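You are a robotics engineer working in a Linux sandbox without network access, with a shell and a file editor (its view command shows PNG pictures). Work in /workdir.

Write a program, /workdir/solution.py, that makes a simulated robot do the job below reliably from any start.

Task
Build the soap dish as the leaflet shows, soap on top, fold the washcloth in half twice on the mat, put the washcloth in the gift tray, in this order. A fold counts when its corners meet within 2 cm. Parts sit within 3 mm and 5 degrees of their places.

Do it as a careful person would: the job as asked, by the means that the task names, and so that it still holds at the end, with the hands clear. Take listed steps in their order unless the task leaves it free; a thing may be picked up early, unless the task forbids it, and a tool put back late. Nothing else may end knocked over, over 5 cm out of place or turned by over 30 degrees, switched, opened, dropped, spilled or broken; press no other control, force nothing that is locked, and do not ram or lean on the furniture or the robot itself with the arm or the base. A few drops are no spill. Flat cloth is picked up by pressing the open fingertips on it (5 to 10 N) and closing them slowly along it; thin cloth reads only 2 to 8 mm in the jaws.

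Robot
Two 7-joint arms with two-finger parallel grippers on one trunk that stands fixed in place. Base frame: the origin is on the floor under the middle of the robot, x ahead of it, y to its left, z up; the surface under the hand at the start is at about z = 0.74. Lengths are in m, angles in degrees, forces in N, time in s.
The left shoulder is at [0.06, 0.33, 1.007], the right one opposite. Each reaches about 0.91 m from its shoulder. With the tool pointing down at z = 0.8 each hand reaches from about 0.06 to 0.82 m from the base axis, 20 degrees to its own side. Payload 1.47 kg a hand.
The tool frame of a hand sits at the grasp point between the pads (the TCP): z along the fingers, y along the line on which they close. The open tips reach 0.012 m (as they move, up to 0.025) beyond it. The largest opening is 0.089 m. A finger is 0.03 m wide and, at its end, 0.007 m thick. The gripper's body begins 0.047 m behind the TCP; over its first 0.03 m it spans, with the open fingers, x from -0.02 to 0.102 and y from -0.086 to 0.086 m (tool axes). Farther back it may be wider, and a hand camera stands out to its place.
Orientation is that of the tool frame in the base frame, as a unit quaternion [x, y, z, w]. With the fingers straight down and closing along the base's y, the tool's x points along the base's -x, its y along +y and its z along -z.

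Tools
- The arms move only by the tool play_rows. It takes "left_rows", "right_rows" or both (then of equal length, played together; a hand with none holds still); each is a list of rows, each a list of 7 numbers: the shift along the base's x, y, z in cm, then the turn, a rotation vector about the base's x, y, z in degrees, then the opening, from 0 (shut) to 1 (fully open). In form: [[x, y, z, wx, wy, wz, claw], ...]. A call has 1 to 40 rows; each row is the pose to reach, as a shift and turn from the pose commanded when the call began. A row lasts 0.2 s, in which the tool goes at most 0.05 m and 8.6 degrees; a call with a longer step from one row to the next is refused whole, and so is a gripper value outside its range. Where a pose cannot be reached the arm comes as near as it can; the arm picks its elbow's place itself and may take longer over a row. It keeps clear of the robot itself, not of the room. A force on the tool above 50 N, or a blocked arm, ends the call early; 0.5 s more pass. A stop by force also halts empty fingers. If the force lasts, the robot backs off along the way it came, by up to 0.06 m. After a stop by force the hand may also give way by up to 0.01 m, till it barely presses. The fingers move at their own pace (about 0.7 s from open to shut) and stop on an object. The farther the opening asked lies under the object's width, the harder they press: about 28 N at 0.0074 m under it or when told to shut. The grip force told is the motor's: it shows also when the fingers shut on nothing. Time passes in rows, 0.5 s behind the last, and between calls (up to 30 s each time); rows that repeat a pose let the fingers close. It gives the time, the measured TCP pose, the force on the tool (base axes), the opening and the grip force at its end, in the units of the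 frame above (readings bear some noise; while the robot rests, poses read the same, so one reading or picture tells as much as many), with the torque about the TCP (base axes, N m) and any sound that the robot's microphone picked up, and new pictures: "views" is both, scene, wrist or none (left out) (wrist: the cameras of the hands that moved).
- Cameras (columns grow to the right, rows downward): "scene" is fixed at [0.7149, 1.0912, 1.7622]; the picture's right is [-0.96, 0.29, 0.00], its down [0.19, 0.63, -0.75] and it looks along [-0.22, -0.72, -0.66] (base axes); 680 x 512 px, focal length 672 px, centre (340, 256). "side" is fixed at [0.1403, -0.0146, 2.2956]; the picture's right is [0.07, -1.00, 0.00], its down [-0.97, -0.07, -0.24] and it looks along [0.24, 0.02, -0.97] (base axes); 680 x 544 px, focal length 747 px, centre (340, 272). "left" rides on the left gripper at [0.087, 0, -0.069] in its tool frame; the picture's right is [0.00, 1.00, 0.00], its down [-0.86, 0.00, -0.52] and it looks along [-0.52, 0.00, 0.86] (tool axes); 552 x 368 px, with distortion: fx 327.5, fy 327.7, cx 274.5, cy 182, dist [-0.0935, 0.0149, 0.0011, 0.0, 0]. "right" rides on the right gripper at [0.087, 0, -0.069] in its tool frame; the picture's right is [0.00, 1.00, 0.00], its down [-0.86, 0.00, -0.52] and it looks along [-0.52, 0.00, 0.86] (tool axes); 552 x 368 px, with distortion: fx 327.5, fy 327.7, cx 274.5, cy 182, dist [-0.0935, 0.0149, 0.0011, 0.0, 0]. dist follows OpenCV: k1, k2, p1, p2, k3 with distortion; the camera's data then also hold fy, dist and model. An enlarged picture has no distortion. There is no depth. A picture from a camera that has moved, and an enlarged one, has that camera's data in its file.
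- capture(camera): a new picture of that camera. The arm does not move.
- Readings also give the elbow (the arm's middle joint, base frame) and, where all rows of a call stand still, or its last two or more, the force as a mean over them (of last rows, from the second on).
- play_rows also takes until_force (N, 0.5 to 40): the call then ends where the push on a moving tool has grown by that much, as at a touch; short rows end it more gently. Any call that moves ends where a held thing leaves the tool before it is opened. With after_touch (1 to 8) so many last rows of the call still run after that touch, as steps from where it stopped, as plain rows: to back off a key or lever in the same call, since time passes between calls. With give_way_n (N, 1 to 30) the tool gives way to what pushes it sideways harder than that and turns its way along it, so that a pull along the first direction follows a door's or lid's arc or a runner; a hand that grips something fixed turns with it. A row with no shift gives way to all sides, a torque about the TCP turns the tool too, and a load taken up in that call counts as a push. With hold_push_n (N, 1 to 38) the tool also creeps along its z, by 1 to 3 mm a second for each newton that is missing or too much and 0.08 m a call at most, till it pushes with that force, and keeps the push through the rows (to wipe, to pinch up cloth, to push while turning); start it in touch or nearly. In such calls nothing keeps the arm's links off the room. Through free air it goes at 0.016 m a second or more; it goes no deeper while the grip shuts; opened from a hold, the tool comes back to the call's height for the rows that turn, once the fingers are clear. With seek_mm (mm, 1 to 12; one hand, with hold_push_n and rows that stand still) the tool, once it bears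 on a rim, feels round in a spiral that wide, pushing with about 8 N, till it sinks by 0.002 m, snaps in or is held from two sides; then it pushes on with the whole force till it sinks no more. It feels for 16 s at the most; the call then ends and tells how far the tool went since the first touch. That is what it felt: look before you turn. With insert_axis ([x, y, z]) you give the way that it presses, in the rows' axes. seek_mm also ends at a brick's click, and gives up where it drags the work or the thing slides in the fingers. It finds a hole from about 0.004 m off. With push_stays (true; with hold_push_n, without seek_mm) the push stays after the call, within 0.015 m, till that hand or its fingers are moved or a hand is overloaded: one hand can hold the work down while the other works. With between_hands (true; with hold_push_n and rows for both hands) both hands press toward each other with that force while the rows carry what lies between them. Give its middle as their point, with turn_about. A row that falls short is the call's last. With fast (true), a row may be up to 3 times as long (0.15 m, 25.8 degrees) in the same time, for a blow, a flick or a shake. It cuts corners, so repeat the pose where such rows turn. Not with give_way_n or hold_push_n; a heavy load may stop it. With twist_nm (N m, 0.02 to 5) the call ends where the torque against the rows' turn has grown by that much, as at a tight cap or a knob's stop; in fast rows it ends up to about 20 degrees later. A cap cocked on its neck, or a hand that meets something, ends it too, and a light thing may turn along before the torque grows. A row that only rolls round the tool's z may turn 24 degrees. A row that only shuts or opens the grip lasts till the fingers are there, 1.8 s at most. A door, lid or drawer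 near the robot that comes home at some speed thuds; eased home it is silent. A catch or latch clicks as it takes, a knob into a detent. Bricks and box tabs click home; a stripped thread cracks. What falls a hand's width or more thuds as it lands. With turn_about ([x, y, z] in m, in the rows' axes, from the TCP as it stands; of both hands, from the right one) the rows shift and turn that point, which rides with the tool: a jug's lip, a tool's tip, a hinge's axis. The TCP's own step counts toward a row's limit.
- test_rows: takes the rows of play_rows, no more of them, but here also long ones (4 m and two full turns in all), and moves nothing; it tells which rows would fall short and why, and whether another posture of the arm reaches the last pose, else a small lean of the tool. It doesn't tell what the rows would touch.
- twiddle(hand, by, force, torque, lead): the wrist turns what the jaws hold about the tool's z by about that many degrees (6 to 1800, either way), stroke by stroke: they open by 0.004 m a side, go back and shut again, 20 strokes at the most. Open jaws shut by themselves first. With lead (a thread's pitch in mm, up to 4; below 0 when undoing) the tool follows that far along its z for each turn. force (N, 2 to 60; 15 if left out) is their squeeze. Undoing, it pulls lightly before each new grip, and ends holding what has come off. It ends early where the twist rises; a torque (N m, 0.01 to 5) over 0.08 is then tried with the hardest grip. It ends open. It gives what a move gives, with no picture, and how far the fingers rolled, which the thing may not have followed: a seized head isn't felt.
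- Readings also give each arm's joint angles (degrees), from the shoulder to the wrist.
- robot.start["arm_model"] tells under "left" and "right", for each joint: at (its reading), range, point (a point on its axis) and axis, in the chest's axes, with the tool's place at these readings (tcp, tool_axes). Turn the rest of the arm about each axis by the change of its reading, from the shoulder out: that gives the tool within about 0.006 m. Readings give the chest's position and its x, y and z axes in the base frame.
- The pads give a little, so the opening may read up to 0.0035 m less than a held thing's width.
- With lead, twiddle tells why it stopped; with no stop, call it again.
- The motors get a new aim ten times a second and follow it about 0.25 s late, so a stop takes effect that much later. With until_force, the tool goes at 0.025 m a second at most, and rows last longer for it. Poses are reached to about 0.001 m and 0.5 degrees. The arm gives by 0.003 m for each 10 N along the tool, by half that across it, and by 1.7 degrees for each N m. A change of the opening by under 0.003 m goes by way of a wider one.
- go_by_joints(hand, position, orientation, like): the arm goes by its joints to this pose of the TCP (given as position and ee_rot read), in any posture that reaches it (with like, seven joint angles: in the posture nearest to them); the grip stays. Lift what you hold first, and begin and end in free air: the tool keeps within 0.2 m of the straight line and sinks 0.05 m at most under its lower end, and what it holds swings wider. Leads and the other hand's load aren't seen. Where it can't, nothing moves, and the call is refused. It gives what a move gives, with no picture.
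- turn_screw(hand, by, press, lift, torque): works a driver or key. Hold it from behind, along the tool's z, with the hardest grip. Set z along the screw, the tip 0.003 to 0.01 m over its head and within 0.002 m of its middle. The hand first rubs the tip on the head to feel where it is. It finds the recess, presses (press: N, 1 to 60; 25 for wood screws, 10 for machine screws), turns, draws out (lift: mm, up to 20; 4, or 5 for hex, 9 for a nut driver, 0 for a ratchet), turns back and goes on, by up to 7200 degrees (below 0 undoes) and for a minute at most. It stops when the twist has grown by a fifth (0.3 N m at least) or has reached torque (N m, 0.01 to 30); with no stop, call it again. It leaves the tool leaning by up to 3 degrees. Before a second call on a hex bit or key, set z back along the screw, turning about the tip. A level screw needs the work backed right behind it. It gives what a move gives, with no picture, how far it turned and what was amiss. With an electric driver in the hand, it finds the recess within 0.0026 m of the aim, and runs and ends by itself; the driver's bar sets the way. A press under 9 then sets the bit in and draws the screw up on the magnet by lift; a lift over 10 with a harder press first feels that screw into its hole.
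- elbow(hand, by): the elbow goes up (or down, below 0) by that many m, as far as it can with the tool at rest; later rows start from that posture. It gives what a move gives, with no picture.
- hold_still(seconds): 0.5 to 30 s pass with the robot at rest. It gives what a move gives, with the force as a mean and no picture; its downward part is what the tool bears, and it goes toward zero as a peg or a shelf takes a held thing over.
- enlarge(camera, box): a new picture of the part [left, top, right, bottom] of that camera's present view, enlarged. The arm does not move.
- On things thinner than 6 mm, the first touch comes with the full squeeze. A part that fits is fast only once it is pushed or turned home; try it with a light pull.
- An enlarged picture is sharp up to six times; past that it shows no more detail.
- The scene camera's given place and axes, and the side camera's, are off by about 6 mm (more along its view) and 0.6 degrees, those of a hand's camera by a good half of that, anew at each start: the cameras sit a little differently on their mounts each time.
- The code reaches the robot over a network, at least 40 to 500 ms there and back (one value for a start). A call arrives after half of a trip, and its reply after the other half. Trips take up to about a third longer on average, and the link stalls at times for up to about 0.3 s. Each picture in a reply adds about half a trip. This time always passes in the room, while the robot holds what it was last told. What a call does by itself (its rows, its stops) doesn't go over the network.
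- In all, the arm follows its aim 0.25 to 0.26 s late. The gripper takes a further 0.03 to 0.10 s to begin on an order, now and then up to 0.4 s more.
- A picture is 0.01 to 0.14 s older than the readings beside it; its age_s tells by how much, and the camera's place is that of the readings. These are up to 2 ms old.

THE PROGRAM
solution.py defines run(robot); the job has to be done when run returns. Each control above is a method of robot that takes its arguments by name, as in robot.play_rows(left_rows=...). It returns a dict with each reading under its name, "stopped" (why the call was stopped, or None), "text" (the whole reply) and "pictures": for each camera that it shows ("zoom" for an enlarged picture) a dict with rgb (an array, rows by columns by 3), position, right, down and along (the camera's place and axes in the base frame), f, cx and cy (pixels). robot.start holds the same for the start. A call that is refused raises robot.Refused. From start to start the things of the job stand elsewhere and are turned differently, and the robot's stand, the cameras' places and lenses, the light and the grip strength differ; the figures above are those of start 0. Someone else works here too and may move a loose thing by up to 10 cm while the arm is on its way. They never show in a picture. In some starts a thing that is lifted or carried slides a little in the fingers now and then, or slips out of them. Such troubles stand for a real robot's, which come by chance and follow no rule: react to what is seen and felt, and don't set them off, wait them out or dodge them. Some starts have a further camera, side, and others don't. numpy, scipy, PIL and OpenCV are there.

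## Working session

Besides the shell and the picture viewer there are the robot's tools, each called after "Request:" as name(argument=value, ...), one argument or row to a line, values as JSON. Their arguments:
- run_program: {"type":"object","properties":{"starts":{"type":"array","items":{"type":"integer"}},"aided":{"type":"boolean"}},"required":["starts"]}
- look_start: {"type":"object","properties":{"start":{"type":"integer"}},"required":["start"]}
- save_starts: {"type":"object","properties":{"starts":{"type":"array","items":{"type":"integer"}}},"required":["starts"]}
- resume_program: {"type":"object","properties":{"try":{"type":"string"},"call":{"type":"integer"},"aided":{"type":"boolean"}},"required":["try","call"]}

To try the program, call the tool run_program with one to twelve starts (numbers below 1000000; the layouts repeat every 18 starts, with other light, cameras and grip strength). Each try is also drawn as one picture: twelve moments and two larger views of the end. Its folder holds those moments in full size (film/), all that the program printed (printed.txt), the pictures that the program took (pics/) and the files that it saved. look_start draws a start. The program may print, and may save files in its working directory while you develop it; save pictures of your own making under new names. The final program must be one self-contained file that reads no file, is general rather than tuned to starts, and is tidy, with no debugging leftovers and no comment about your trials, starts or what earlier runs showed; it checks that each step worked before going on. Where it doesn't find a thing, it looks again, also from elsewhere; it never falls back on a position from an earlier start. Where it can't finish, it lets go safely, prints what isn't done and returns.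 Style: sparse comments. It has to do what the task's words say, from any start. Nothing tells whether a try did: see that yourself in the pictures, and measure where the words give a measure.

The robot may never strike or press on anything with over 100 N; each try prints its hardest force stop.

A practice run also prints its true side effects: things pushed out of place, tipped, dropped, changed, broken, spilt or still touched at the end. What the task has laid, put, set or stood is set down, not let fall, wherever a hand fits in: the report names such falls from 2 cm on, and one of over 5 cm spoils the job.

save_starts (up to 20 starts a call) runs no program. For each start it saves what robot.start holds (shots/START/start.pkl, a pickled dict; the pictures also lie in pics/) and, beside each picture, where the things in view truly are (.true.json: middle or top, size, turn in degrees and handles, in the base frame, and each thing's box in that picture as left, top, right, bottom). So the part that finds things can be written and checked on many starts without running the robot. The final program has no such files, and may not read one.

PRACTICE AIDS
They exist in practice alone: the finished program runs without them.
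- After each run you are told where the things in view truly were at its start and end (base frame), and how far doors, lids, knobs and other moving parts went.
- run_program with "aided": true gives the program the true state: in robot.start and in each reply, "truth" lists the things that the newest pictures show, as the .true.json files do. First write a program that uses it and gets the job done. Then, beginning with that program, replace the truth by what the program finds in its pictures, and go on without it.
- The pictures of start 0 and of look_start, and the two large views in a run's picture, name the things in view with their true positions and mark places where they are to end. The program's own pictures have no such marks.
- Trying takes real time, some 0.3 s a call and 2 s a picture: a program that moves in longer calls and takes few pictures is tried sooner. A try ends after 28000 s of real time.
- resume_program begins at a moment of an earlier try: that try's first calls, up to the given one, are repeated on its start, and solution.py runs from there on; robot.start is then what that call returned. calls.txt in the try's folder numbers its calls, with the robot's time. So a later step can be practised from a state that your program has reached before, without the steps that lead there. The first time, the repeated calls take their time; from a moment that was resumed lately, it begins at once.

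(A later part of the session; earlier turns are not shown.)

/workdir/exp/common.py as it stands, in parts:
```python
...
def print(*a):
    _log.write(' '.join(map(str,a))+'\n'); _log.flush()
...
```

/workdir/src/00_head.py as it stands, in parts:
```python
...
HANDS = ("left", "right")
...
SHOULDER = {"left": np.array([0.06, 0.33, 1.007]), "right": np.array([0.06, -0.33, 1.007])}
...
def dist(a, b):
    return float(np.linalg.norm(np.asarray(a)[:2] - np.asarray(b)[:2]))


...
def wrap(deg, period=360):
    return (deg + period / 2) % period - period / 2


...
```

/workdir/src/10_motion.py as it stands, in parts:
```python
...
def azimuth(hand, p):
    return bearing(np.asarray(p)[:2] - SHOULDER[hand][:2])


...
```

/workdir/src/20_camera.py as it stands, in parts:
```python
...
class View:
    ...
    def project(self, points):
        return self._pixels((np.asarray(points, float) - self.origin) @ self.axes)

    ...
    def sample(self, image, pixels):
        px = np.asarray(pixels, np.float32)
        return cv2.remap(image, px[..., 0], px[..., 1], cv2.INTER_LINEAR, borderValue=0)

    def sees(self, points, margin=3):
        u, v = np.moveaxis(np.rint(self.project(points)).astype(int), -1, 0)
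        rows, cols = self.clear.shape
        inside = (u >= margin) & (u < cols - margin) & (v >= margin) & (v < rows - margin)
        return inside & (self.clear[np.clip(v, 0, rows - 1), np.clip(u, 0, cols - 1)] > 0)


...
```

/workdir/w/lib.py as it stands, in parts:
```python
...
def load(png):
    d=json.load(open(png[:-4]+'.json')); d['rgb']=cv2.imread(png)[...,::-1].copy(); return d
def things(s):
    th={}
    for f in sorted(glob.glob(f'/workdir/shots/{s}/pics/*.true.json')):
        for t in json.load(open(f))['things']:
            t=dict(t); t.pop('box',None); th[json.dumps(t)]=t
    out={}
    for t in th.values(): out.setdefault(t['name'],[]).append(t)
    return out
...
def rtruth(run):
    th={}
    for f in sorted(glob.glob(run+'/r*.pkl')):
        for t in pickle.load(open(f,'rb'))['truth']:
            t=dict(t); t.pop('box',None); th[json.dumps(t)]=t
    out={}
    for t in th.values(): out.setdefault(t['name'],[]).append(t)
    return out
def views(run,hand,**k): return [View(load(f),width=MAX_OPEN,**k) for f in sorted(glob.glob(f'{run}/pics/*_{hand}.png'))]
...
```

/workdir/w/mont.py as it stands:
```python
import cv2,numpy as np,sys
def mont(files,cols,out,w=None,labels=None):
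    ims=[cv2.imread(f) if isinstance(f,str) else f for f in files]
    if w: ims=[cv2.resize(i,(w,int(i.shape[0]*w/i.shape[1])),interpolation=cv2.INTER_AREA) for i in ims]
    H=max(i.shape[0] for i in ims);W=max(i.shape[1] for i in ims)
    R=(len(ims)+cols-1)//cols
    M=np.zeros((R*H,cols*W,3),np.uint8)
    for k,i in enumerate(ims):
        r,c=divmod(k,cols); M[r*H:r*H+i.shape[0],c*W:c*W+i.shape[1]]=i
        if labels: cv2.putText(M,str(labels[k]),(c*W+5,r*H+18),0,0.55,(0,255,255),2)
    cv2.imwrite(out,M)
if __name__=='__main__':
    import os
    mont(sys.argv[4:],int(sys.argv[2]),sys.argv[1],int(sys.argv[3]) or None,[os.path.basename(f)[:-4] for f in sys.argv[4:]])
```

```bash
cd /workdir && cat exp/common.py exp/e1.py exp/e13.py exp/e10.py exp/e12.py exp/e5.py exp/e3.py w/lib.py w/t4.py w/t5.py build.py w/show.sh
```

```text
import time, pickle, json
T0=time.time()
def truth(r,name): return [t for t in r['truth'] if t['name']==name]
def st(A,h,tag=''):
    p=A.pose(h); l=A.last
    print(f"[{time.time()-T0:5.0f}s t={l['time_s']}] {tag} {h} p={np.round(p.p,4)} yaw={p.yaw:.1f} lean={np.round(p.lean,1)} w={A.opening(h)} F={l[h+'_force']} q={l[h+'_joint angles']} stop={l['stopped']}")
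def best_yaw(h,p,yaw,period=180):
    c=[yaw+k*period for k in range(360//period)]
    return min(c,key=lambda y:abs(wrist_turn(h,Pose(p,y))-180))
def cl(r,tag=''):
    t=truth(r,'washcloth')
    if not t: print(tag,'cloth not in view'); return
    t=t[0]; c=np.array(t['own_corners'])
    print(tag,'cloth',t['own_corners'],'open',t['lies_open'],'top',t['top_z'],'d01 d23 d02 d13 d03 d12',[round(float(np.linalg.norm(c[i]-c[j])),3) for i,j in((0,1),(2,3),(0,2),(1,3),(0,3),(1,2))])
    return c
def zoom_at(A,cam,p,half):
    c=A.cams[cam]; d=np.asarray(p)-c['position']; z=d@c['along']
    u=c['cx']+c['f']*(d@c['right'])/z; v=c['cy']+c['f']*(d@c['down'])/z; h=c['f']*half/z
    H,W=c['shape']
    return A.robot.enlarge(camera=cam,box=[int(max(0,u-h*1.25)),int(max(0,v-h)),int(min(W,u+h*1.25)),int(min(H,v+h))])
def fixed_cams(A,start):
    d=pickle.load(open(f'/workdir/shots/{start%18}/start.pkl','rb'))
    A.cams={k:dict(v,shape=v['rgb'].shape[:2]) for k,v in d['pictures'].items()}
def look(A,h,target,height=0.45,turn=180,zoom=None):
    P=replace(viewing_pose(h,at(target,0.743),height,turn),width=MAX_OPEN)
    now=A.aim[h]
    r=A.move(h,*([now.level(0.87)] if now.p[2]<0.86 else []),P,P,step=0.07,turn=20,fast=True,views='wrist')
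    return r,View(r['pictures'][h],width=MAX_OPEN)
def park(A,h):
    now=A.aim[h]
    A.move(h,*([now.level(0.87)] if now.p[2]<0.86 else []),Pose(np.array([.36,SIDE[h]*.5,1.0]),180+SIDE[h]*30),step=0.07,turn=20,fast=True)
def inward(view,c,r=0.025):
    pl=Plan(view,c,0.06,0.744); a,b,l=tones(cv2.blur(pl.rgb,(3,3)),[210,200,188])
    m=(a<-0.12)&pl.seen&(np.linalg.norm(pl.points[...,:2]-c[:2],axis=-1)<r)
    if m.sum()<20: return None
    return unit(pl.points[m][:,:2].mean(0)-c[:2])
def pinch(A,spots,width=0.04,force=7,z=0.742,n=4):
    P={h:within_reach(h,Pose(at(c,z+0.025+0.006),yaw,width=width),toward=heading(yaw)) for h,(c,yaw) in spots.items()}
    A.move_all({h:[A.aim[h].level(max(0.85,A.aim[h].p[2])),p.level(0.85),p.level(0.85)] for h,p in P.items()},step=0.07,turn=20,fast=True)
    A.move_all({h:[p.raised(0.02),p] for h,p in P.items()},step=0.025)
    for h in P:
        A.move(h,P[h].raised(-0.012),step=0.004,until_force=5); st(A,h,'touch')
    A.move_all({h:[replace(A.aim[h],width=width*(1-(i+1)/n)) for i in range(n)] for h in P},hold_push_n=force)
    for h in P: st(A,h,'pinched')
_log=open('log.txt','a')
def print(*a):
    _log.write(' '.join(map(str,a))+'\n'); _log.flush()
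def spread(c):
    return f"xy {max(dist(a,b) for a in c for b in c)*1000:.0f} 3d {max(np.linalg.norm(a-b) for a in c for b in c)*1000:.0f} rel {np.round((c-c.mean(0))*1000).astype(int).tolist()}"
def variant():
    L=open('/workdir/w/queue.txt').read().strip().split('\n'); open('/workdir/w/queue.txt','w').write('\n'.join(L[1:]))
    res('==',L[0]); return eval(L[0])
def res(*a):
    import os
    open('/workdir/w/results.txt','a').write(os.path.basename(os.getcwd())[:3]+' '+' '.join(map(str,a))+'\n')
def from_tips(I,O,yaw):
    """pose with pad edges at I and O; yaw gives the camera side"""
    w=np.linalg.norm(O-I); y=unit(O-I); x=at(-heading(yaw),0); x=unit(x-y*(x@y)); z=np.cross(x,y)
    if z[2]>0: y=-y; z=-z
    return replace(Pose.of((I+O)/2-z*tip_length(w),Rotation.from_matrix(np.array([x,y,z]).T)),width=w)
def intool(A,h,c):
    P=A.pose(h); return np.round((c-P.p)@P.axes*1000).astype(int).tolist()
def jaws(A,h): return A.robot.enlarge(camera=h,box=[186,190,366,340])
def edge_path(base,out,d,yaw,roll,r1,gap=0.007,zi=0.7475):
    I=at(base-out*d,zi); zo=0.7425
    def P(r,a=None):
        a=math.degrees(math.atan2(zo-zi,max(r,0.022))) if a is None else a
        return from_tips(I,I+at(out*r*math.cos(math.radians(a)),r*math.sin(math.radians(a))),yaw)
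    a1=math.degrees(math.atan2(zo-zi,0.022))
    push=[P(r) for r in np.linspace(d+gap,r1,4)]
    rest=[P(r1+(0.0005-r1)*t,a1+(roll-a1)*t) for t in (.33,.66,1)] if roll is not None else [P(r1/2),P(0.0005)]
    return push,rest
def edge_path2(base,out,d,pre,yaw,roll,r1,gap=0.007,zi=0.7475,zo=0.7425):
    def P(shift,r,a=None):
        I=at(base-out*(d+shift),zi)
        a=math.degrees(math.atan2(zo-zi,max(r,0.022))) if a is None else a
        return from_tips(I,I+at(out*r*math.cos(math.radians(a)),r*math.sin(math.radians(a))),yaw)
    a1=math.degrees(math.atan2(zo-zi,0.022)); r0=d+pre+gap
    push=[P(s,r0) for s in np.linspace(0,pre,4 if pre else 1)]+[P(pre,r) for r in np.linspace(r0,r1,4)[1:]]
    return push,[P(pre,r1+(0.0005-r1)*t,a1+(roll-a1)*t) for t in (.25,.5,.75,1)]
def cloth_pts(v,centre,z=0.755):
    pl=Plan(v,centre,0.16,z); a,b,l=tones(cv2.blur(pl.rgb,(3,3)),[210,200,188])
    m=cv2.morphologyEx(((a<-0.12)&pl.seen).astype(np.uint8),cv2.MORPH_OPEN,np.ones((3,3)))>0
    return pl.points[m][:,:2]
def abcd(c,e):
    """along e and across, in layer order"""
    q=c[[0,3,2,1]][:,:2]-c[0,:2]
    return f"ABCD along {np.round(q@e*1000).astype(int).tolist()} across {np.round(q@perp(e)*1000).astype(int).tolist()} xy {max(dist(a,b) for a in c for b in c)*1000:.0f}"
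def run(robot):
    A=Arms(robot); s=robot.start
    slats=truth(s,'slat'); dish=truth(s,'soap dish')[0]; soap=truth(s,'orange soap')[0]; mat=truth(s,'mat')[0]
    dc=np.array(dish['centre']); dy=dish['yaw']
    A.move('left',Pose(np.array([.35,.45,1.0]),120)); st(A,'left')
    # dish views
    for yaw in (dy+90,dy+180,dy+270):
        if not 25<wrist_turn('right',Pose(dc,yaw))<335: continue
        P=Pose(at(dc[:2]-heading(yaw)*0.02,0.86),yaw)
        A.move('right',P.level(0.95),P,views='wrist'); st(A,'right','view')
        robot.enlarge(camera='right',box=[138,50,414,234])
    def pick(h,c,yaw,z,w):
        P=Pose(at(c,z),best_yaw(h,c,yaw),width=w)
        A.move(h,A.pose(h).level(0.86),P.level(0.86),P.raised(0.02)); st(A,h,'above')
        A.move(h,P,step=0.01); st(A,h,'down')
        A.grip(h,0); st(A,h,'shut')
        A.move(h,A.pose(h).level(0.86))
    def put(h,c,yaw,z,w,views='none'):
        P=Pose(at(c,z),best_yaw(h,c,yaw))
        A.move(h,P.level(0.86),P.raised(0.012)); st(A,h,'over')
        A.move(h,P.raised(0.009),views=views); st(A,h,'over')
        r=A.move(h,P.raised(-0.004),step=0.002,until_force=3); st(A,h,'in')
        A.grip(h,w); A.move(h,A.pose(h).level(0.86))
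    slats.sort(key=lambda t:t['centre'][1])
    for k,t in enumerate(slats):
        c=np.array(t['centre']); yaw=t['yaw']+90; z=t['foot_top_z'][0]+0.033
        if dist(c,SHOULDER['right'])>0.69:
            pick('left',c,yaw,z,0.04)
            c=np.array([0.47,0.0,0]); yaw=90; z=0.742+0.033
            put('left',c,yaw,z,0.04)
            A.move('left',Pose(np.array([.35,.45,.9]),120))
        pick('right',c,yaw,z,0.04)
        put('right',dc[:2]+heading(dy)*(-0.065+0.026*k),dy+90,0.754+0.033,0.018,views='wrist' if k in(0,3) else 'none')
    pick('right',np.array(soap['centre']),soap['yaw'],0.744+0.01+0.022,0.075)
    put('right',dc[:2],dy,0.772+0.01+0.022,0.07,views='wrist')
    r=A.move('right',A.pose('right').level(0.9),views='both')
def run(robot):
    A=Arms(robot); s=robot.start; seen={}
    def go(P):
        r=A.move_all({h:[p,p] for h,p in P.items()},step=0.07,turn=20,fast=True,views='wrist')
        for t in r['truth']: seen[t['name']]=t
        for h in P: st(A,h)
        pickle.dump({k:v for k,v in r.items() if k!='pictures'},open(f'r{len(done)}.pkl','wb')); done.append(1)
    done=[]
    for a,b in(((.58,.38),(.58,-.28)),((.58,.04),(.54,-.56))):
        go({'left':viewing_pose('left',at(a,.74),0.52),'right':viewing_pose('right',at(b,.74),0.52)})
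    d=np.array(seen['soap dish']['centre']); m=np.array(seen['mat']['top'])+[-0.175,0.175,0]
    for turn,hh in((180,.3),(270,.2),(90,.2)):
        go({'left':viewing_pose('left',m,hh,360-turn),'right':viewing_pose('right',d,hh,turn)})
    print(seen.get('leaflet'),seen['mat'])
def run(robot):
    V=variant()
    A=Arms(robot); s=robot.start
    c=cl(s); X=np.array([1.,0]); Y=np.array([0,1.])
    k=c[[1,2],:2].mean(0); goal=c[[0,3],:2].mean(0); out=-Y; h='left'
    d=V.get('d',0.023); inset=V.get('inset',0.012)
    push,rest=edge_path2(k+X*inset,out,d,V.get('pre',0),180,V.get('roll',20),V.get('r1',0.012))
    park(A,'right')
    P=push[0]
    A.move(h,A.aim[h].level(max(0.83,A.aim[h].p[2])),P.level(0.83),P.level(0.83),step=0.07,turn=20,fast=True); A.move(h,P.raised(0.012),P.raised(0.012),step=0.025)
    A.move(h,A.aim[h].raised(-0.02),step=0.004,until_force=5); st(A,h,'touch')
    off=A.aim[h].p-P.p
    r=A.move(h,*[q.shifted(off) for q in push[1:]+rest],turn=8,hold_push_n=6,views='wrist')
    c=cl(r); res('w',A.opening(h),intool(A,'left',c[[1,2]]))
    L=dist(k,goal); dirn=unit(goal-k); uend=L-V.get('short',0.012); zend=V.get('zend',0.012); lend=V.get('lean',35)
    def way(u,hh,lean,w=0):
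        tip=at(k+X*inset+dirn*u,0.754+hh); P=Pose(tip,180,tuple(dirn*lean),w)
        return P.shifted(-0.025*P.axes[:,2])
    us=np.linspace(0.03,uend,14)
    prof=[(u,min(V.get('arc',0.8)*math.sqrt(u*(L-u)),V.get('slope',0.9)*max(0,uend-V.get('drag',0)-u)+zend),np.interp(u,[0.03,0.08,0.2],[0,10,-lend])) for u in us]
    r=A.move(h,*[way(*p) for p in prof[:9]],step=0.025,views='wrist'); cl(r,'mid'); st(A,h)
    r=A.move(h,*[way(*p) for p in prof[9:]],step=0.02,views='wrist'); res('end',spread(cl(r))); st(A,h)
    r=A.move(h,way(uend,zend+0.002,-lend,0.012),way(uend+0.01,zend+0.003,-lend,0.016),way(uend+0.035,zend+0.01,-lend,0.016),way(uend+0.04,0.07,-lend/2,0.016),step=0.012); st(A,h)
    r,v=look(A,'left',[.53,.04],0.22); res('look',spread(cl(r)))
def run(robot):
    V=variant()
    A=Arms(robot); s=robot.start
    c=cl(s); X=np.array([1.,0]); Y=np.array([0,1.]); h='right'
    res('before',abcd(c,Y))
    park(A,'left')
    k=c[:,:2].mean(0); out=heading(135); d=V.get('d',0.04)
    T=np.array([0.611,-0.426]); eb=V.get('eb',120); e=heading(eb)
    if V.get('straddle'):
        yaw=135; W0=V.get('w',0.06); g=k-out*V['straddle']; d=V['straddle']
        P=Pose(at(g,0.7425+tip_length(W0)),yaw,width=W0); push=[P]; rest=[replace(P,width=W0*(1-t)) for t in np.linspace(0,1,7)[1:]]
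    else:
        yaw=225
        push,rest=edge_path2(k,out,d,0,yaw,V.get('roll',30),V.get('r1',0.028),gap=0.016,zi=0.753)
    P=push[0]
    A.move(h,A.aim[h].level(max(0.83,A.aim[h].p[2])),P.level(0.83),P.level(0.83),step=0.07,turn=20,fast=True); A.move(h,P.raised(0.025),P.raised(0.025),step=0.025)
    A.move(h,A.aim[h].raised(-0.035),step=0.004,until_force=5); st(A,h,'touch')
    off=A.aim[h].p-P.p; print(off)
    r=A.move(h,*[q.shifted(off) for q in push[1:]+rest],turn=8,hold_push_n=V.get('f',6),views='wrist')
    c=cl(r); res('w',A.opening(h),intool(A,h,c[[0,3,2,1]]))
    def way(xy,z,yaw,lean,w=0):
        P=Pose(at(xy,z),yaw,tuple(lean),w); return P.shifted(-0.025*P.axes[:,2])
    g=k-out*d; y2=yaw+eb-135; drop=0.21-d; z0=0.746+drop
    r=A.move(h,way(g-out*0.01,0.80,yaw,(0,0)),way(g-out*0.05,0.88,yaw,(0,0)),way(g-out*0.08,z0+0.04,yaw,(0,0)),step=0.025,views='both'); res('hang',spread(cl(r)))
    end=T+e*(0.106-d); lean=-e*V.get('lean',30)
    prof=[(-(drop-0.03)-0.09,z0+0.04,0),(-(drop-0.03)-0.01,z0-0.035,.5),(-0.02,0.78,1),(0,0.766,1)]
    W=[way(end+e*u,z,y2,lean*t) for u,z,t in prof]
    r=A.move(h,W[0],W[0],step=0.03,views='wrist'); cl(r)
    r=A.move(h,*W[1:],step=0.015,views='wrist'); res('laid',spread(cl(r)))
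    a=A.aim[h]
    if V.get('straddle'): r=A.move(h,replace(a,width=0.05),a.raised(0.07,width=0.05),step=0.012)
    else: r=A.move(h,a.raised(0.007,width=0.025),a.shifted(at(e*0.025,0.022),width=0.025),a.shifted(at(e*0.04,0.07),width=0.025),step=0.012); st(A,h)
    r,v=look(A,h,T,0.25); res('look',abcd(cl(r),heading(eb-45)))
def sweep(A,ends,d,drop,run=0.08,extra=0.01,zend=0.775,lean=0):
    """ends: hand -> final xy; d: direction of travel; drop: hanging length"""
    z0=0.742+0.022+drop
    prof=[(-(drop-0.03)-run-extra,z0+0.012),(-(drop-0.03)-extra,z0-0.03),(-extra,zend+0.005),(0,zend)]
    W={h:[Pose(at(e+d*s,z),A.aim[h].yaw,tuple(-d*lean*(k>=2))) for k,(s,z) in enumerate(prof)] for h,e in ends.items()}
    r=A.move_all({h:[A.aim[h].level(z0+0.012),w[0],w[0],w[0]] for h,w in W.items()},step=0.02,views='both'); cl(r,'hang')
    r=A.move_all({h:w[1:] for h,w in W.items()},step=0.015,views='wrist'); cl(r,'laid')
    A.grip({h:0.03 for h in ends})
    r=A.move_all({h:[A.aim[h].raised(0.06)] for h in ends},views='wrist'); return cl(r,'rel')
def run(robot):
    A=Arms(robot); s=robot.start
    c=cl(s)
    pl=np.array([0.551,0.075]); pr=np.array([0.542,-0.162])
    pinch(A,{'left':(pl,270),'right':(pr,90)})
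    c=sweep(A,{'left':np.array([0.60,0.08]),'right':np.array([0.60,-0.16])},np.array([1.,0]),0.14)
    park(A,'right')
    r,v=look(A,'left',[.53,-.04],0.35); c=cl(r)
    p=c[:,:2].mean(0)+np.array([0.065,0])
    pinch(A,{'left':(p,180)},width=0.05)
    c=sweep(A,{'left':np.array([p[0],-0.12])},np.array([0,-1.]),0.14)
    r,v=look(A,'left',[.53,-.04],0.3); c=cl(r)
def run(robot):
    A=Arms(robot); s=robot.start
    A.cams={k:dict(v,shape=v['rgb'].shape[:2]) for k,v in s['pictures'].items()}
    park(A,'right')
    r,v=look(A,'left',truth(s,'washcloth')[0]['centre']); c=cl(r); st(A,'left')
    d=inward(v,c[2]); print(d)
    p=c[2][:2]+d*0.015
    pinch(A,{'left':(p,best_yaw('left',p,bearing(d)))})
    y=A.aim['left'].yaw
    r=A.move('left',A.aim['left'].raised(0.05),Pose(np.array([.47,.25,.84]),y),Pose(np.array([.47,-0.03,.80]),y+40),Pose(np.array([.47,-0.05,.775]),y+40),step=0.025)
    A.grip({'left':0.04}); st(A,'left')
    r,v=look(A,'left',[.55,.1]); c=cl(r)
    sp={}
    for h,k in(('right',2),('left',3)):
        d=inward(v,c[k]); print(d); p=c[k][:2]+d*0.015; sp[h]=(p,best_yaw(h,p,bearing(d)))
    park(A,'left')
    pinch(A,sp)
    def both(x,z,half,yc=-0.04): return {h:within_reach(h,Pose(np.array([x,yc+SIDE[h]*half,z]),180-SIDE[h]*45)) for h in HANDS}
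    def path(*w): return {h:[q[h] for q in w] for h in HANDS}
    up={h:A.aim[h].raised(0.1) for h in HANDS}
    r=A.move_all(path(up,both(.55,1.09,.11)),step=0.03,views='scene'); cl(r); st(A,'left'); st(A,'right')
    for half in (.12,.125,.13,.135):
        r=A.move_all(path(both(.55,1.09,half)));r=A.call('hold_still',seconds=0.5); print(half,A.force('left'),A.force('right'),A.opening('left'),A.opening('right'))
        if A.force('right')[1]-A.force('left')[1]>3: break
    r=A.move_all(path(both(.68,1.07,half-.003)),step=0.025,views='both'); cl(r)
    r=A.move_all(path(both(.66,1.0,half-.003),both(.5,0.83,half-.003),both(.42,0.775,half-.003)),step=0.025,views='both'); cl(r)
    A.grip({h:0.04 for h in HANDS})
    A.move_all({h:[A.aim[h].raised(0.1)] for h in HANDS})
    park(A,'right')
    r,v=look(A,'left',[.55,-.04]); c=cl(r)
import glob,json,pickle,sys,os
for f in sorted(glob.glob('/workdir/src/*.py')): exec(compile(open(f).read(),f,'exec'))
sys.path.insert(0,'/workdir/w')
from mont import mont
def load(png):
    d=json.load(open(png[:-4]+'.json')); d['rgb']=cv2.imread(png)[...,::-1].copy(); return d
def things(s):
    th={}
    for f in sorted(glob.glob(f'/workdir/shots/{s}/pics/*.true.json')):
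        for t in json.load(open(f))['things']:
            t=dict(t); t.pop('box',None); th[json.dumps(t)]=t
    out={}
    for t in th.values(): out.setdefault(t['name'],[]).append(t)
    return out
def start(s): return pickle.load(open(f'/workdir/shots/{s}/start.pkl','rb'))
def bgr(a): return np.ascontiguousarray(a[...,::-1])
def rtruth(run):
    th={}
    for f in sorted(glob.glob(run+'/r*.pkl')):
        for t in pickle.load(open(f,'rb'))['truth']:
            t=dict(t); t.pop('box',None); th[json.dumps(t)]=t
    out={}
    for t in th.values(): out.setdefault(t['name'],[]).append(t)
    return out
def views(run,hand,**k): return [View(load(f),width=MAX_OPEN,**k) for f in sorted(glob.glob(f'{run}/pics/*_{hand}.png'))]
def draw(v,shape,frame,box=None,scale=3,col=(0,255,0),im=None):
    if im is None: im=cv2.resize(bgr(v.rgb),None,fx=scale,fy=scale,interpolation=cv2.INTER_CUBIC)
    px=(v.project(frame[0]+shape[:,:3]@frame[1].T)+.5)*scale-.5
    for p in px: cv2.circle(im,(int(p[0]*16),int(p[1]*16)),10,col,-1,cv2.LINE_AA,4)
    if box: 
        lo=np.maximum(px.min(0)-box,0).astype(int); hi=(px.max(0)+box).astype(int); return im[lo[1]:hi[1],lo[0]:hi[0]]
    return im
def sheet(ims,cols,w,out='/workdir/w/a.png',h=None):
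    h=h or int(max(i.shape[0]*w/i.shape[1] for i in ims)); cells=[]
    for i in ims:
        k=min(w/i.shape[1],h/i.shape[0]); j=cv2.resize(i,None,fx=k,fy=k,interpolation=cv2.INTER_AREA)[:h,:w]; c=np.zeros((h,w,3),np.uint8); c[:j.shape[0],:j.shape[1]]=j; cells.append(c)
    cells+=[cells[0]*0]*(-len(cells)%cols)
    cv2.imwrite(out,np.vstack([np.hstack(cells[i:i+cols]) for i in range(0,len(cells),cols)]))
exec(open('/workdir/w/lib.py').read())
import time
def dish_rim(pw=0.0135,py=0.0447,hy=0.033,hx=0.073):
    side=[(hx,hy)]
    for c in np.arange(0.065,-0.07,-0.026): side+=[(c+pw/2,hy),(c+pw/2,py),(c-pw/2,py),(c-pw/2,hy)]
    side=np.array(side+[(-hx,hy)])
    return np.r_[rim(rectangle((.16,.1))),rim(np.r_[side,-side][::-1])]
DISH=dish_rim(); ims=[];ALL=[]
for run in sorted(glob.glob('runs/026_*')):
    T=rtruth(run)
    if 'soap dish' not in T: continue
    d=T['soap dish'][0]; g=Spot(np.array(d['centre'])+[0,0,.008],d['yaw']); V=views(run,'right')[3:]; t0=time.time()
    S=[search_edges(v,DISH,g,0.012,np.arange(-4,4.1,1),(-.008,-.004,0,.004,.008)) for v in V]
    S=[fit_spot([v],DISH,s,0.004)[0] for v,s in zip(V,S)]
    s,m=fit_spot(V,DISH,replace(S[0],p=at(S[0].p,.761)),0.001,with_mount=True,firsts=[q.frame for q in S],reaches=(1.5,1.5,1.5))
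    print(run[-8:],np.round((s.p-g.p)*1000,1),round(s.yaw-g.yaw,1),'sup',round(s.score,2),[round(q.score,2) for q in S],'mount',np.round(m[:3]*1000,1),np.round(np.degrees(m[3:]),2),round(time.time()-t0,1))
    for v in V:
        rows,px,ac,w=find_edges(v,DISH,s.frame,2); q=s.local(v.on_plane(px,s.p[2])); wall=((rows[:,3:]@s.frame[1].T)*(s.p+rows[:,:3]@s.frame[1].T-v.origin)).sum(1)<-.02
        ALL.append(np.c_[rows,((q-rows[:,:2])*rows[:,3:5]).sum(1),w,wall])
    if len(ims)<0: ims+=[draw(v,DISH,s.frame,20,4) for v in V[1:]]
R=np.concatenate(ALL); R=R[R[:,7]>.7]; x,y=np.abs(R[:,0]),np.abs(R[:,1]); nx=np.abs(R[:,3])>.5
for n,m in(('out x',x>.0799),('out y',y>.0499),('hx',nx&(abs(x-.073)<1e-4)),('hy',~nx&(abs(y-.033)<1e-4)),('py',~nx&(abs(y-.0447)<1e-4)),('pw',nx&(y>.033)&(x<.0725))):
    print(n,[ (int((m&(R[:,8]==k)).sum()),round(np.median(R[m&(R[:,8]==k),6])*1000,2)) for k in(0,1)])
exec(open('/workdir/w/lib.py').read())
def cast_of(rgbs):
    rgb=np.concatenate([cv2.blur(r,(5,5))[::3,::3].reshape(-1,3) for r in rgbs]); rgb=rgb[(rgb.max(1)<250)&(rgb[:,1]>50)]
    log=np.log(rgb+2.); ab=np.c_[log[:,0]-log[:,1],log[:,1]-log[:,2]]; c=np.array([0,0.03])
    for r in(.2,.12,.09,.09): c=np.median(ab[np.linalg.norm(ab-c,axis=1)<r],0)
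    return c
for run in sorted(glob.glob('runs/026_*')):
    T=rtruth(run); m=np.array(T['mat'][0]['top'])
    for h in HANDS:
        V=views(run,h)[1:3]; c=cast_of([v.rgb for v in V]); out=[]
        P={'table':[m+[x,y,0] for x in(-.2,) for y in np.arange(-.5,.5,.05)],'mat':[m+[x,y,0] for x in(-.1,0,.1) for y in(0,.07,.14)],
           'slat':[np.array(t['centre'])+[0,0,.008] for t in T['slat']],'cloth':[np.array(T['washcloth'][0]['centre'])+[x,y,0] for x in(-.02,.02) for y in(-.03,0,.03)],
           'tray':[np.array(T['gift tray inside'][0]['top'])+at(.07*heading(k),0) for k in range(0,360,45)],'soap':[np.array(T['orange soap'][0]['centre'])+at(.015*heading(k),.013) for k in range(0,360,45)]}
        for n,p in P.items():
            p=np.array(p); q=np.concatenate([v.sample(cv2.blur(v.rgb,(3,3)),v.project(p)[None])[0][v.sees(p)] for v in V])
            if len(q): L=np.log(q+2.); out.append(f"{n} {np.median(L[:,0]-L[:,1])-c[0]:5.2f} {np.median(L[:,1]-L[:,2])-c[1]:5.2f} {np.median(q[:,1]):3.0f}")
        print(run[14:].ljust(2),h[0],np.round(c,2),'|'.join(out))
import sys,glob
parts=[open(f).read().strip('\n') for f in sorted(glob.glob('/workdir/src/*.py'))]
parts+=[open(f).read().strip('\n') for f in sys.argv[1:]]
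src='\n\n\n'.join(parts)+'\n'
compile(src,'solution.py','exec')
open('/workdir/solution.py','w').write(src)
print(len(src.splitlines()),'lines')
#!/bin/bash
# show.sh run cols width glob...
r=$(ls -d /workdir/runs/$1_*); c=$2; w=$3; shift 3
cd $r/pics; f=$(for g in "$@"; do ls $g; done | grep -v ^000_ | sort); python3 /workdir/w/mont.py /workdir/w/a.png $c $w $f
```

```bash
cd /workdir && ls runs/026_start1 runs/026_start1/pics && python3 w/mont.py w/a.png 4 480 runs/026_start{1,2,4,6,12,16}/pics/001_left.png runs/026_start{1,2,4,6,12,16}/pics/001_right.png && time python3 w/t4.py | tail -30
```

```text
runs/026_start1:
calls.txt
film
film.png
log.txt
pics
printed.txt
r0.pkl
r1.pkl
r2.pkl
r3.pkl
r4.pkl
solution.py

runs/026_start1/pics:
000_left.json
000_left.png
000_right.json
000_right.png
000_scene.json
000_scene.png
000_side.json
000_side.png
001_left.json
001_left.png
001_right.json
001_right.png
002_left.json
002_left.png
002_right.json
002_right.png
004_left.json
004_left.png
004_right.json
004_right.png
005_left.json
005_left.png
005_right.json
005_right.png
006_left.json
006_left.png
006_right.json
006_right.png
6_start1 [-0.5 -1.1  0.2] -0.0 sup 0.8 [0.78, 0.77, 0.83] mount [ 0.3 -0.4  2.5] [ 0.02 -0.08 -0.01] 0.9
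_start11 [ 0.9 -0.   1.2] 0.3 sup 0.86 [0.87, 0.87, 0.85] mount [4.7 0.  3.4] [-0.09 -0.13 -0.02] 0.9
_start12 [-0.2  0.6 -1.3] -0.3 sup 0.9 [0.9, 0.89, 0.9] mount [ 3.8  0.7 -5.3] [0.1  0.08 0.01] 1.0
_start14 [-0.5 -0.3  0.3] 0.4 sup 0.89 [0.92, 0.84, 0.88] mount [ -4.1  -2.  -10.6] [-0.19 -0.05 -0.01] 0.9
_start16 [-0.7 -0.1 -1.2] 0.2 sup 0.86 [0.92, 0.83, 0.85] mount [ 3.  1. -3.] [-0.03 -0.02 -0.  ] 0.9
6_start2 [-0.4 -0.3  0.8] -0.2 sup 0.9 [0.89, 0.88, 0.94] mount [-1.5  1.4 -2. ] [-0.1   0.06 -0.  ] 1.0
6_start3 [-0.5 -0.5  0.8] 0.4 sup 0.84 [0.88, 0.82, 0.83] mount [ 0.9 -2.9 -3.6] [-0.23 -0.17 -0.04] 1.1
6_start4 [-0.3 -0.5  0.8] -0.2 sup 0.89 [0.89, 0.86, 0.9] mount [ 2.8  1.  -2.8] [-0.32 -0.38 -0.03] 0.9
6_start6 [ 0.9  1.  -1.3] -0.3 sup 0.88 [0.88, 0.91, 0.87] mount [ 1.9  1.7 -4.2] [ 0.19 -0.36 -0.06] 0.9
6_start7 [0.2 1.5 0.2] 0.3 sup 0.91 [0.89, 0.92, 0.91] mount [-4.4  0.6 -2.3] [-0.01 -0.36  0.03] 0.7
6_start9 [ 1.  -0.3 -0.9] 0.4 sup 0.81 [0.84, 0.78, 0.8] mount [2.2 1.3 1.3] [ 0.21 -0.22 -0.03] 0.7
out x [(1161, np.float64(-0.0)), (0, np.float64(nan))]
out y [(4482, np.float64(-0.23)), (0, np.float64(nan))]
hx [(0, np.float64(nan)), (2080, np.float64(-0.14))]
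hy [(31, np.float64(-0.41)), (2071, np.float64(-0.15))]
py [(38, np.float64(0.0)), (2668, np.float64(0.0))]
pw [(2484, np.float64(-0.0)), (1899, np.float64(0.14))]
numpy/_core/fromnumeric.py:3860: RuntimeWarning: Mean of empty slice.
  return _methods._mean(a, axis=axis, dtype=dtype,
numpy/_core/_methods.py:144: RuntimeWarning: invalid value encountered in scalar divide
  ret = ret.dtype.type(ret / rcount)

real	0m11.348s
user	0m11.380s
sys	0m0.213s
```

View /workdir/w/a.png

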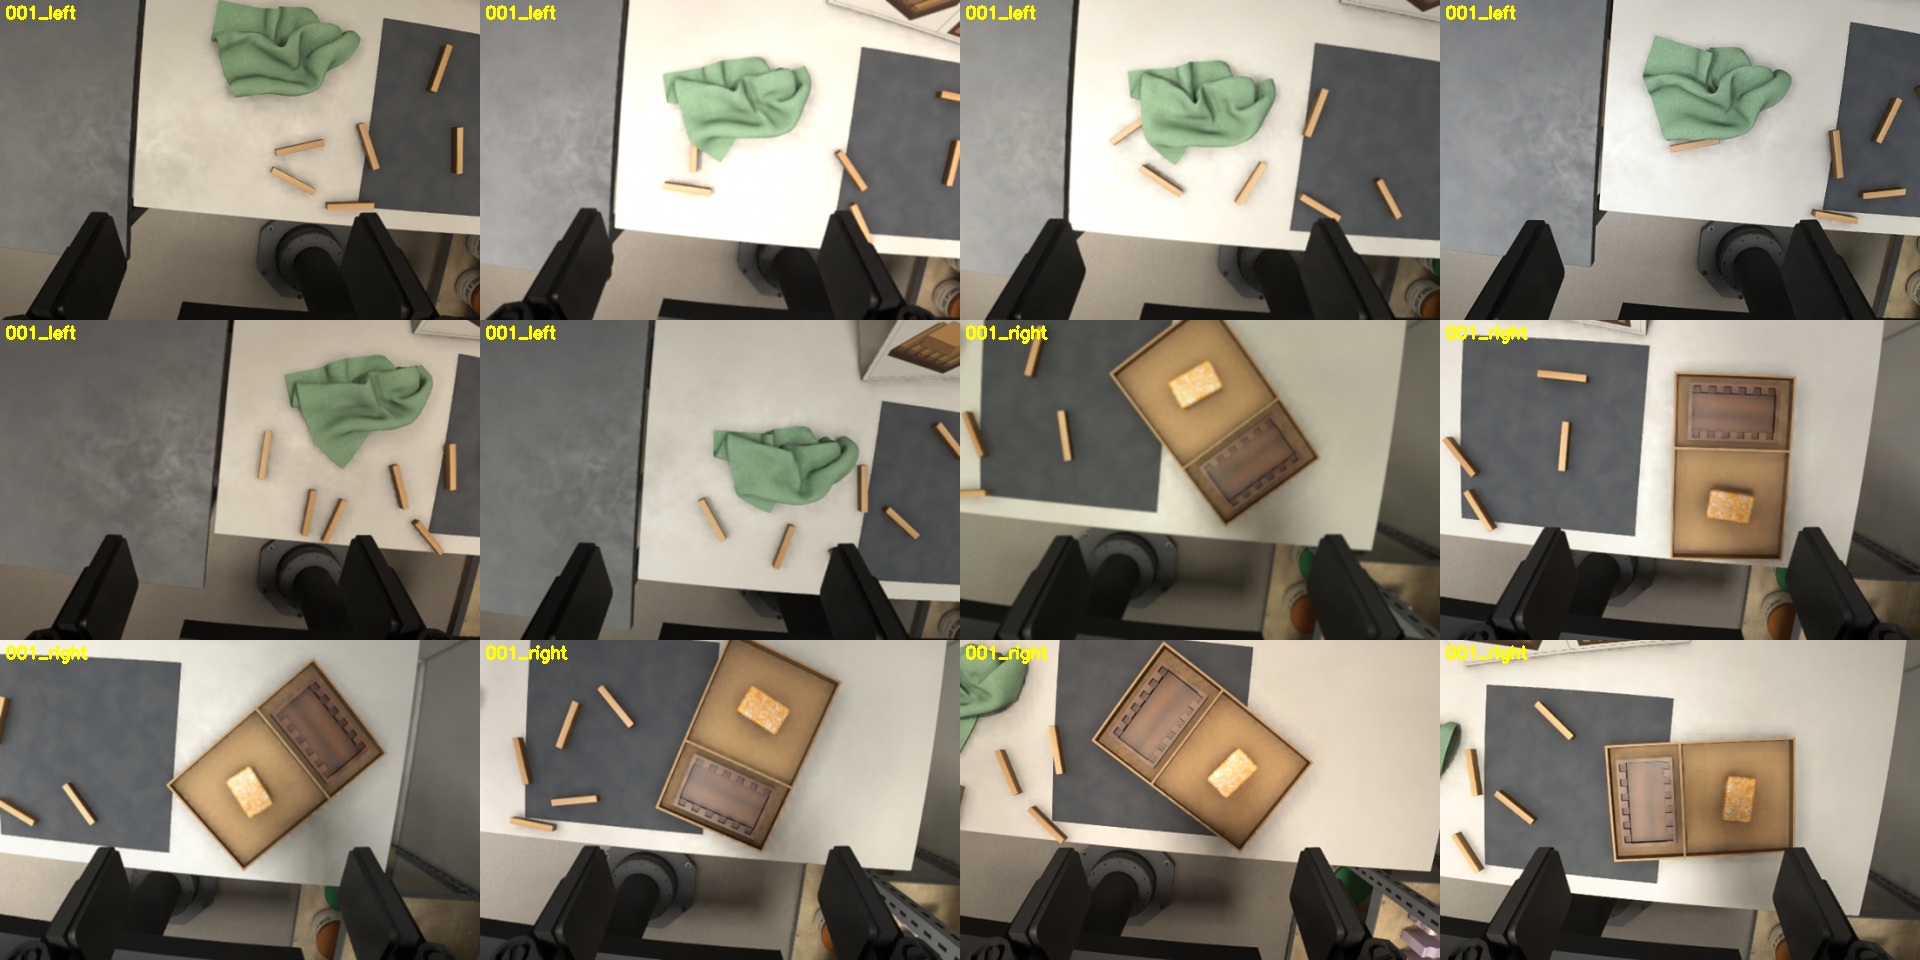

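```bash
cd /workdir && cat > w/t6.py <<'E'
exec(open('/workdir/w/lib.py').read())
for s in range(18):
    T=things(s); d=T['soap dish'][0]; m=T['mat'][0]['top']; so=T['orange soap'][0]; ti=T['gift tray inside'][0]['top']; c=T['washcloth'][0]['centre']
    R,L=SHOULDER['right'],SHOULDER['left']
    print(s,'mat',m[:2],'dish',d['centre'][:2],d['yaw'],'dR %.2f dL %.2f rel %.0f'%(dist(d['centre'],R),dist(d['centre'],L),wrap(d['yaw']+90-azimuth('right',d['centre']),180)),'big',ti[:2],'%.2f'%dist(ti,R),'cloth',c[:2],'%.2f'%dist(c,L),'slats',sorted([(round(dist(t['centre'],R),2),round(dist(t['centre'],L),2)) for t in T['slat']]).__repr__().replace('0.','.').replace(' ',''))
for run in sorted(glob.glob('runs/026_*'))[:4]:
    T=rtruth(run); m=np.array(T['mat'][0]['top'])
    for h in HANDS:
        p=np.array([m+[x,y,0] for x in np.arange(-.15,.16,.03) for y in np.arange(-.15,.16,.03)])
        print(run,h,[ (int(np.median(v.sample(v.rgb,v.project(p)[None])[0][v.sees(p)][:,1])) if v.sees(p).any() else None, int(np.percentile(v.rgb[...,1],97))) for v in views(run,h)])
E
python3 w/t6.py; python3 - <<'E'
import json,glob
t=json.load(open('/workdir/shots/0/pics/000_scene.true.json'))
for x in t['things']:
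    if x['name']!='slat': print(x)
E
```

```text
0 mat [0.562, -0.04] dish [0.452, -0.382] 75.0 dR 0.40 dL 0.81 rel -7 big [0.611, -0.426] 0.56 cloth [0.668, 0.293] 0.61 slats [(.54,.62),(.58,.48),(.64,.65),(.69,.38),(.77,.34),(.93,.47)]
{'name': 'orange soap', 'centre': [0.611, -0.426, 0.757], 'size': [0.08, 0.052, 0.026], 'yaw': 67.0, 'tilt': 0, 'foot_top_z': [0.744, 0.77], 'box': [201, 163, 228, 188]}
{'name': 'washcloth', 'centre': [0.668, 0.293, 0.759], 'corners': [[0.609, 0.21, 0.746], [0.7, 0.17, 0.743], [0.737, 0.418, 0.744], [0.603, 0.388, 0.743]], 'top_z': 0.791, 'own_corners': [[0.671, 0.287, 0.743], [0.7, 0.17, 0.743], [0.569, 0.339, 0.743], [0.737, 0.418, 0.744]], 'lies_open': 0.34, 'box': [205, 340, 300, 461]}
{'name': 'mat', 'top': [0.562, -0.04, 0.742], 'size': [0.35, 0.35], 'yaw': 90.0}
{'name': 'gift tray inside', 'top': [0.611, -0.426, 0.744], 'size': [0.2, 0.196], 'yaw': -105.0}
{'name': 'soap dish', 'centre': [0.452, -0.382, 0.752], 'size': [0.16, 0.1, 0.016], 'yaw': 75.0, 'tilt': 0, 'foot_top_z': [0.744, 0.76], 'box': [256, 158, 297, 195]}
{'name': 'gift tray', 'centre': [0.549, -0.409, 0.752], 'size': [0.21, 0.334, 0.024], 'yaw': 75.0, 'tilt': 0, 'foot_top_z': [0.74, 0.764], 'box': [168, 151, 303, 205]}Traceback (most recent call last):
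  File "/workdir/w/t6.py", line 3, in <module>
    T=things(s); d=T['soap dish'][0]; m=T['mat'][0]['top']; so=T['orange soap'][0]; ti=T['gift tray inside'][0]['top']; c=T['washcloth'][0]['centre']
                   ~^^^^^^^^^^^^^
KeyError: 'soap dish'
```

```bash
cd /workdir && sed -i "s/    T=things(s); d=/    T={**things(s),**rtruth(f'runs\/026_start{s}')}\n    if any(k not in T for k in('soap dish','mat','orange soap','gift tray inside','washcloth')): print(s,list(T)); continue\n    d=/" w/t6.py && python3 w/t6.py
```

```text
0 mat [0.562, -0.04] dish [0.452, -0.382] 75.0 dR 0.40 dL 0.81 rel -7 big [0.611, -0.426] 0.56 cloth [0.668, 0.293] 0.61 slats [(.54,.62),(.58,.48),(.64,.65),(.69,.38),(.77,.34),(.93,.47)]
1 mat [0.612, -0.04] dish [0.547, -0.375] 132.0 dR 0.49 dL 0.86 rel 47 big [0.67, -0.265] 0.61 cloth [0.705, 0.302] 0.65 slats [(.58,.63),(.62,.42),(.68,.53),(.73,.42),(.74,.72),(.76,.48)]
2 mat [0.562, -0.04] dish [0.632, -0.372] -86.0 dR 0.57 dL 0.91 rel 8 big [0.467, -0.383] 0.41 cloth [0.618, 0.338] 0.56 slats [(.54,.43),(.55,.63),(.64,.5),(.66,.73),(.85,.4),(.88,.47)]
3 mat [0.662, -0.09] dish [0.655, -0.374] -17.0 dR 0.60 dL 0.92 rel 77 big [0.608, -0.532] 0.58 cloth [0.76, 0.27] 0.70 slats [(.52,.54),(.62,.79),(.69,.48),(.77,.8),(.86,.5),(.96,.58)]
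4 mat [0.562, 0.01] dish [0.639, -0.42] -134.0 dR 0.59 dL 0.95 rel -35 big [0.52, -0.305] 0.46 cloth [0.608, 0.37] 0.55 slats [(.53,.52),(.6,.43),(.73,.42),(.75,.57),(.87,.42),(.96,.52)]
5 ['slat', 'orange soap', 'washcloth', 'mat', 'gift tray inside', 'brown soap bar']
6 mat [0.612, -0.09] dish [0.514, -0.298] 72.0 dR 0.46 dL 0.77 rel -22 big [0.671, -0.35] 0.61 cloth [0.635, 0.31] 0.58 slats [(.52,.55),(.54,.45),(.64,.55),(.64,.73),(.65,.65),(.83,.48)]
7 mat [0.562, -0.14] dish [0.64, -0.382] -94.0 dR 0.58 dL 0.92 rel 1 big [0.475, -0.371] 0.42 cloth [0.593, 0.228] 0.54 slats [(.44,.61),(.47,.68),(.48,.46),(.52,.46),(.6,.66),(.61,.48)]
8 mat [0.512, -0.04] dish [0.452, -0.328] 33.0 dR 0.39 dL 0.77 rel -57 big [0.542, -0.467] 0.50 cloth [0.58, 0.342] 0.52 slats [(.43,.56),(.51,.42),(.57,.39),(.63,.63),(.66,.39),(.84,.36)]
9 mat [0.562, 0.06] dish [0.512, -0.2] 32.0 dR 0.47 dL 0.70 rel -74 big [0.6, -0.339] 0.54 cloth [0.66, 0.376] 0.60 slats [(.61,.6),(.64,.35),(.67,.54),(.77,.35),(.8,.45),(.95,.43)]
10 mat [0.512, 0.01] dish [0.404, -0.359] 98.0 dR 0.35 dL 0.77 rel 13 big [0.568, -0.337] 0.51 cloth [0.618, 0.362] 0.56 slats [(.41,.45),(.47,.41),(.47,.54),(.65,.44),(.75,.38),(.81,.31)]
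11 mat [0.662, -0.14] dish [0.62, -0.63] -177.0 dR 0.64 dL 1.11 rel -59 big [0.61, -0.465] 0.57 cloth [0.68, 0.247] 0.63 slats [(.52,.76),(.58,.61),(.6,.82),(.67,.55),(.69,.65),(.74,.86)]
12 mat [0.612, -0.19] dish [0.648, -0.208] -32.0 dR 0.60 dL 0.80 rel 46 big [0.56, -0.347] 0.50 cloth [0.68, 0.16] 0.64 slats [(.49,.5),(.6,.62),(.61,.53),(.65,.41),(.69,.41),(.83,.5)]
13 ['slat', 'orange soap', 'washcloth', 'mat', 'gift tray inside', 'gift tray']
14 mat [0.512, -0.29] dish [0.418, -0.553] 3.0 dR 0.42 dL 0.95 rel -55 big [0.428, -0.718] 0.53 cloth [0.601, 0.023] 0.62 slats [(.29,.61),(.29,.7),(.49,.55),(.52,.47),(.54,.84),(.62,.37)]
15 mat [0.612, 0.01] dish [0.503, -0.364] 104.0 dR 0.44 dL 0.82 rel 18 big [0.663, -0.325] 0.60 cloth [0.718, 0.386] 0.66 slats [(.63,.47),(.68,.6),(.78,.51),(.82,.42),(.83,.66),(.92,.47)]
16 mat [0.512, -0.09] dish [0.497, -0.234] 8.0 dR 0.45 dL 0.71 rel 86 big [0.52, -0.397] 0.46 cloth [0.556, 0.247] 0.50 slats [(.53,.51),(.54,.37),(.63,.52),(.63,.69),(.66,.35),(.8,.38)]
17 mat [0.562, 0.01] dish [0.492, -0.249] 77.0 dR 0.44 dL 0.72 rel -24 big [0.652, -0.287] 0.59 cloth [0.606, 0.346] 0.55 slats [(.49,.44),(.59,.6),(.61,.45),(.72,.34),(.75,.55),(.84,.42)]
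runs/026_start1 left [(64, 187), (72, 208), (73, 202), (84, 236), (81, 221), (81, 216)]
runs/026_start1 right [(84, 232), (81, 212), (82, 191), (87, 222), (None, 210), (None, 236)]
runs/026_start11 left [(80, 211), (87, 240), (93, 237), (86, 220), (80, 206), (91, 241)]
runs/026_start11 right [(94, 233), (89, 218), (93, 240), (94, 211), (None, 196), (None, 222)]
runs/026_start12 left [(80, 208), (79, 201), (88, 221), (89, 226), (92, 235), (57, 244)]
runs/026_start12 right [(89, 225), (96, 223), (95, 226), (89, 223), (102, 232), (84, 206)]
runs/026_start14 left [(75, 200), (None, 216), (83, 255), (79, 230), (81, 203), (77, 222)]
runs/026_start14 right [(96, 224), (90, 254), (101, 255), (104, 243), (100, 255), (55, 230)]
```

```bash
cd /workdir && cat > w/t7.py <<'E'
exec(open('/workdir/w/lib.py').read())
names={}
for s in range(18):
    T={**things(s),**rtruth(f'runs/026_start{s}')}
    for k in T: names.setdefault(k,[]).append(s)
    if s in(5,13):
        for k,v in T.items():
            for t in v: print(s,k,t.get('centre',t.get('top')),t.get('size'),t.get('yaw'))
print({k:v for k,v in names.items() if len(v)<12})
E
python3 w/t7.py; python3 w/mont.py w/a.png 3 620 shots/5/pics/000_scene.png runs/026_start5/pics/00[12]_*.png shots/13/pics/000_scene.png
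```

```text
5 slat [0.549, 0.333, 0.748] [0.012, 0.088, 0.017] -30.0
5 slat [0.603, 0.409, 0.748] [0.012, 0.088, 0.017] 98.0
5 slat [0.59, 0.093, 0.75] [0.012, 0.088, 0.017] 67.0
5 slat [0.697, 0.184, 0.748] [0.012, 0.088, 0.017] -82.0
5 slat [0.7, 0.006, 0.75] [0.012, 0.088, 0.017] -164.0
5 slat [0.589, -0.109, 0.75] [0.012, 0.088, 0.017] 158.0
5 orange soap [0.666, -0.334, 0.758] [0.08, 0.052, 0.026] -161.0
5 washcloth [0.805, 0.324, 0.757] None None
5 mat [0.712, -0.04, 0.742] [0.35, 0.35] 90.0
5 gift tray inside [0.666, -0.334, 0.745] [0.2, 0.196] 27.0
5 brown soap bar [0.266, -0.759, 1.139] [0.075, 0.028, 0.084] 93.0
5 brown soap bar [0.202, -0.772, 1.139] [0.075, 0.028, 0.084] 90.0
13 slat [0.374, 0.263, 0.748] [0.012, 0.088, 0.017] 137.0
13 slat [0.509, -0.058, 0.75] [0.012, 0.088, 0.017] -22.0
13 slat [0.449, 0.158, 0.748] [0.012, 0.088, 0.017] -155.0
13 slat [0.493, 0.459, 0.748] [0.012, 0.088, 0.017] -68.0
13 slat [0.344, 0.163, 0.748] [0.012, 0.088, 0.017] 38.0
13 slat [0.408, -0.131, 0.75] [0.012, 0.088, 0.017] -163.0
13 orange soap [0.516, -0.415, 0.757] [0.08, 0.052, 0.026] 156.0
13 washcloth [0.556, 0.247, 0.76] None None
13 mat [0.512, -0.09, 0.742] [0.35, 0.35] 90.0
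13 gift tray inside [0.516, -0.415, 0.744] [0.2, 0.196] -16.0
13 gift tray [0.499, -0.477, 0.752] [0.21, 0.334, 0.024] 164.0
{'brown soap bar': [1, 2, 3, 4, 5, 11], 'leaflet': [1, 2, 3, 4, 7, 9, 12, 14, 16], 'purple soap bar': [11]}
```

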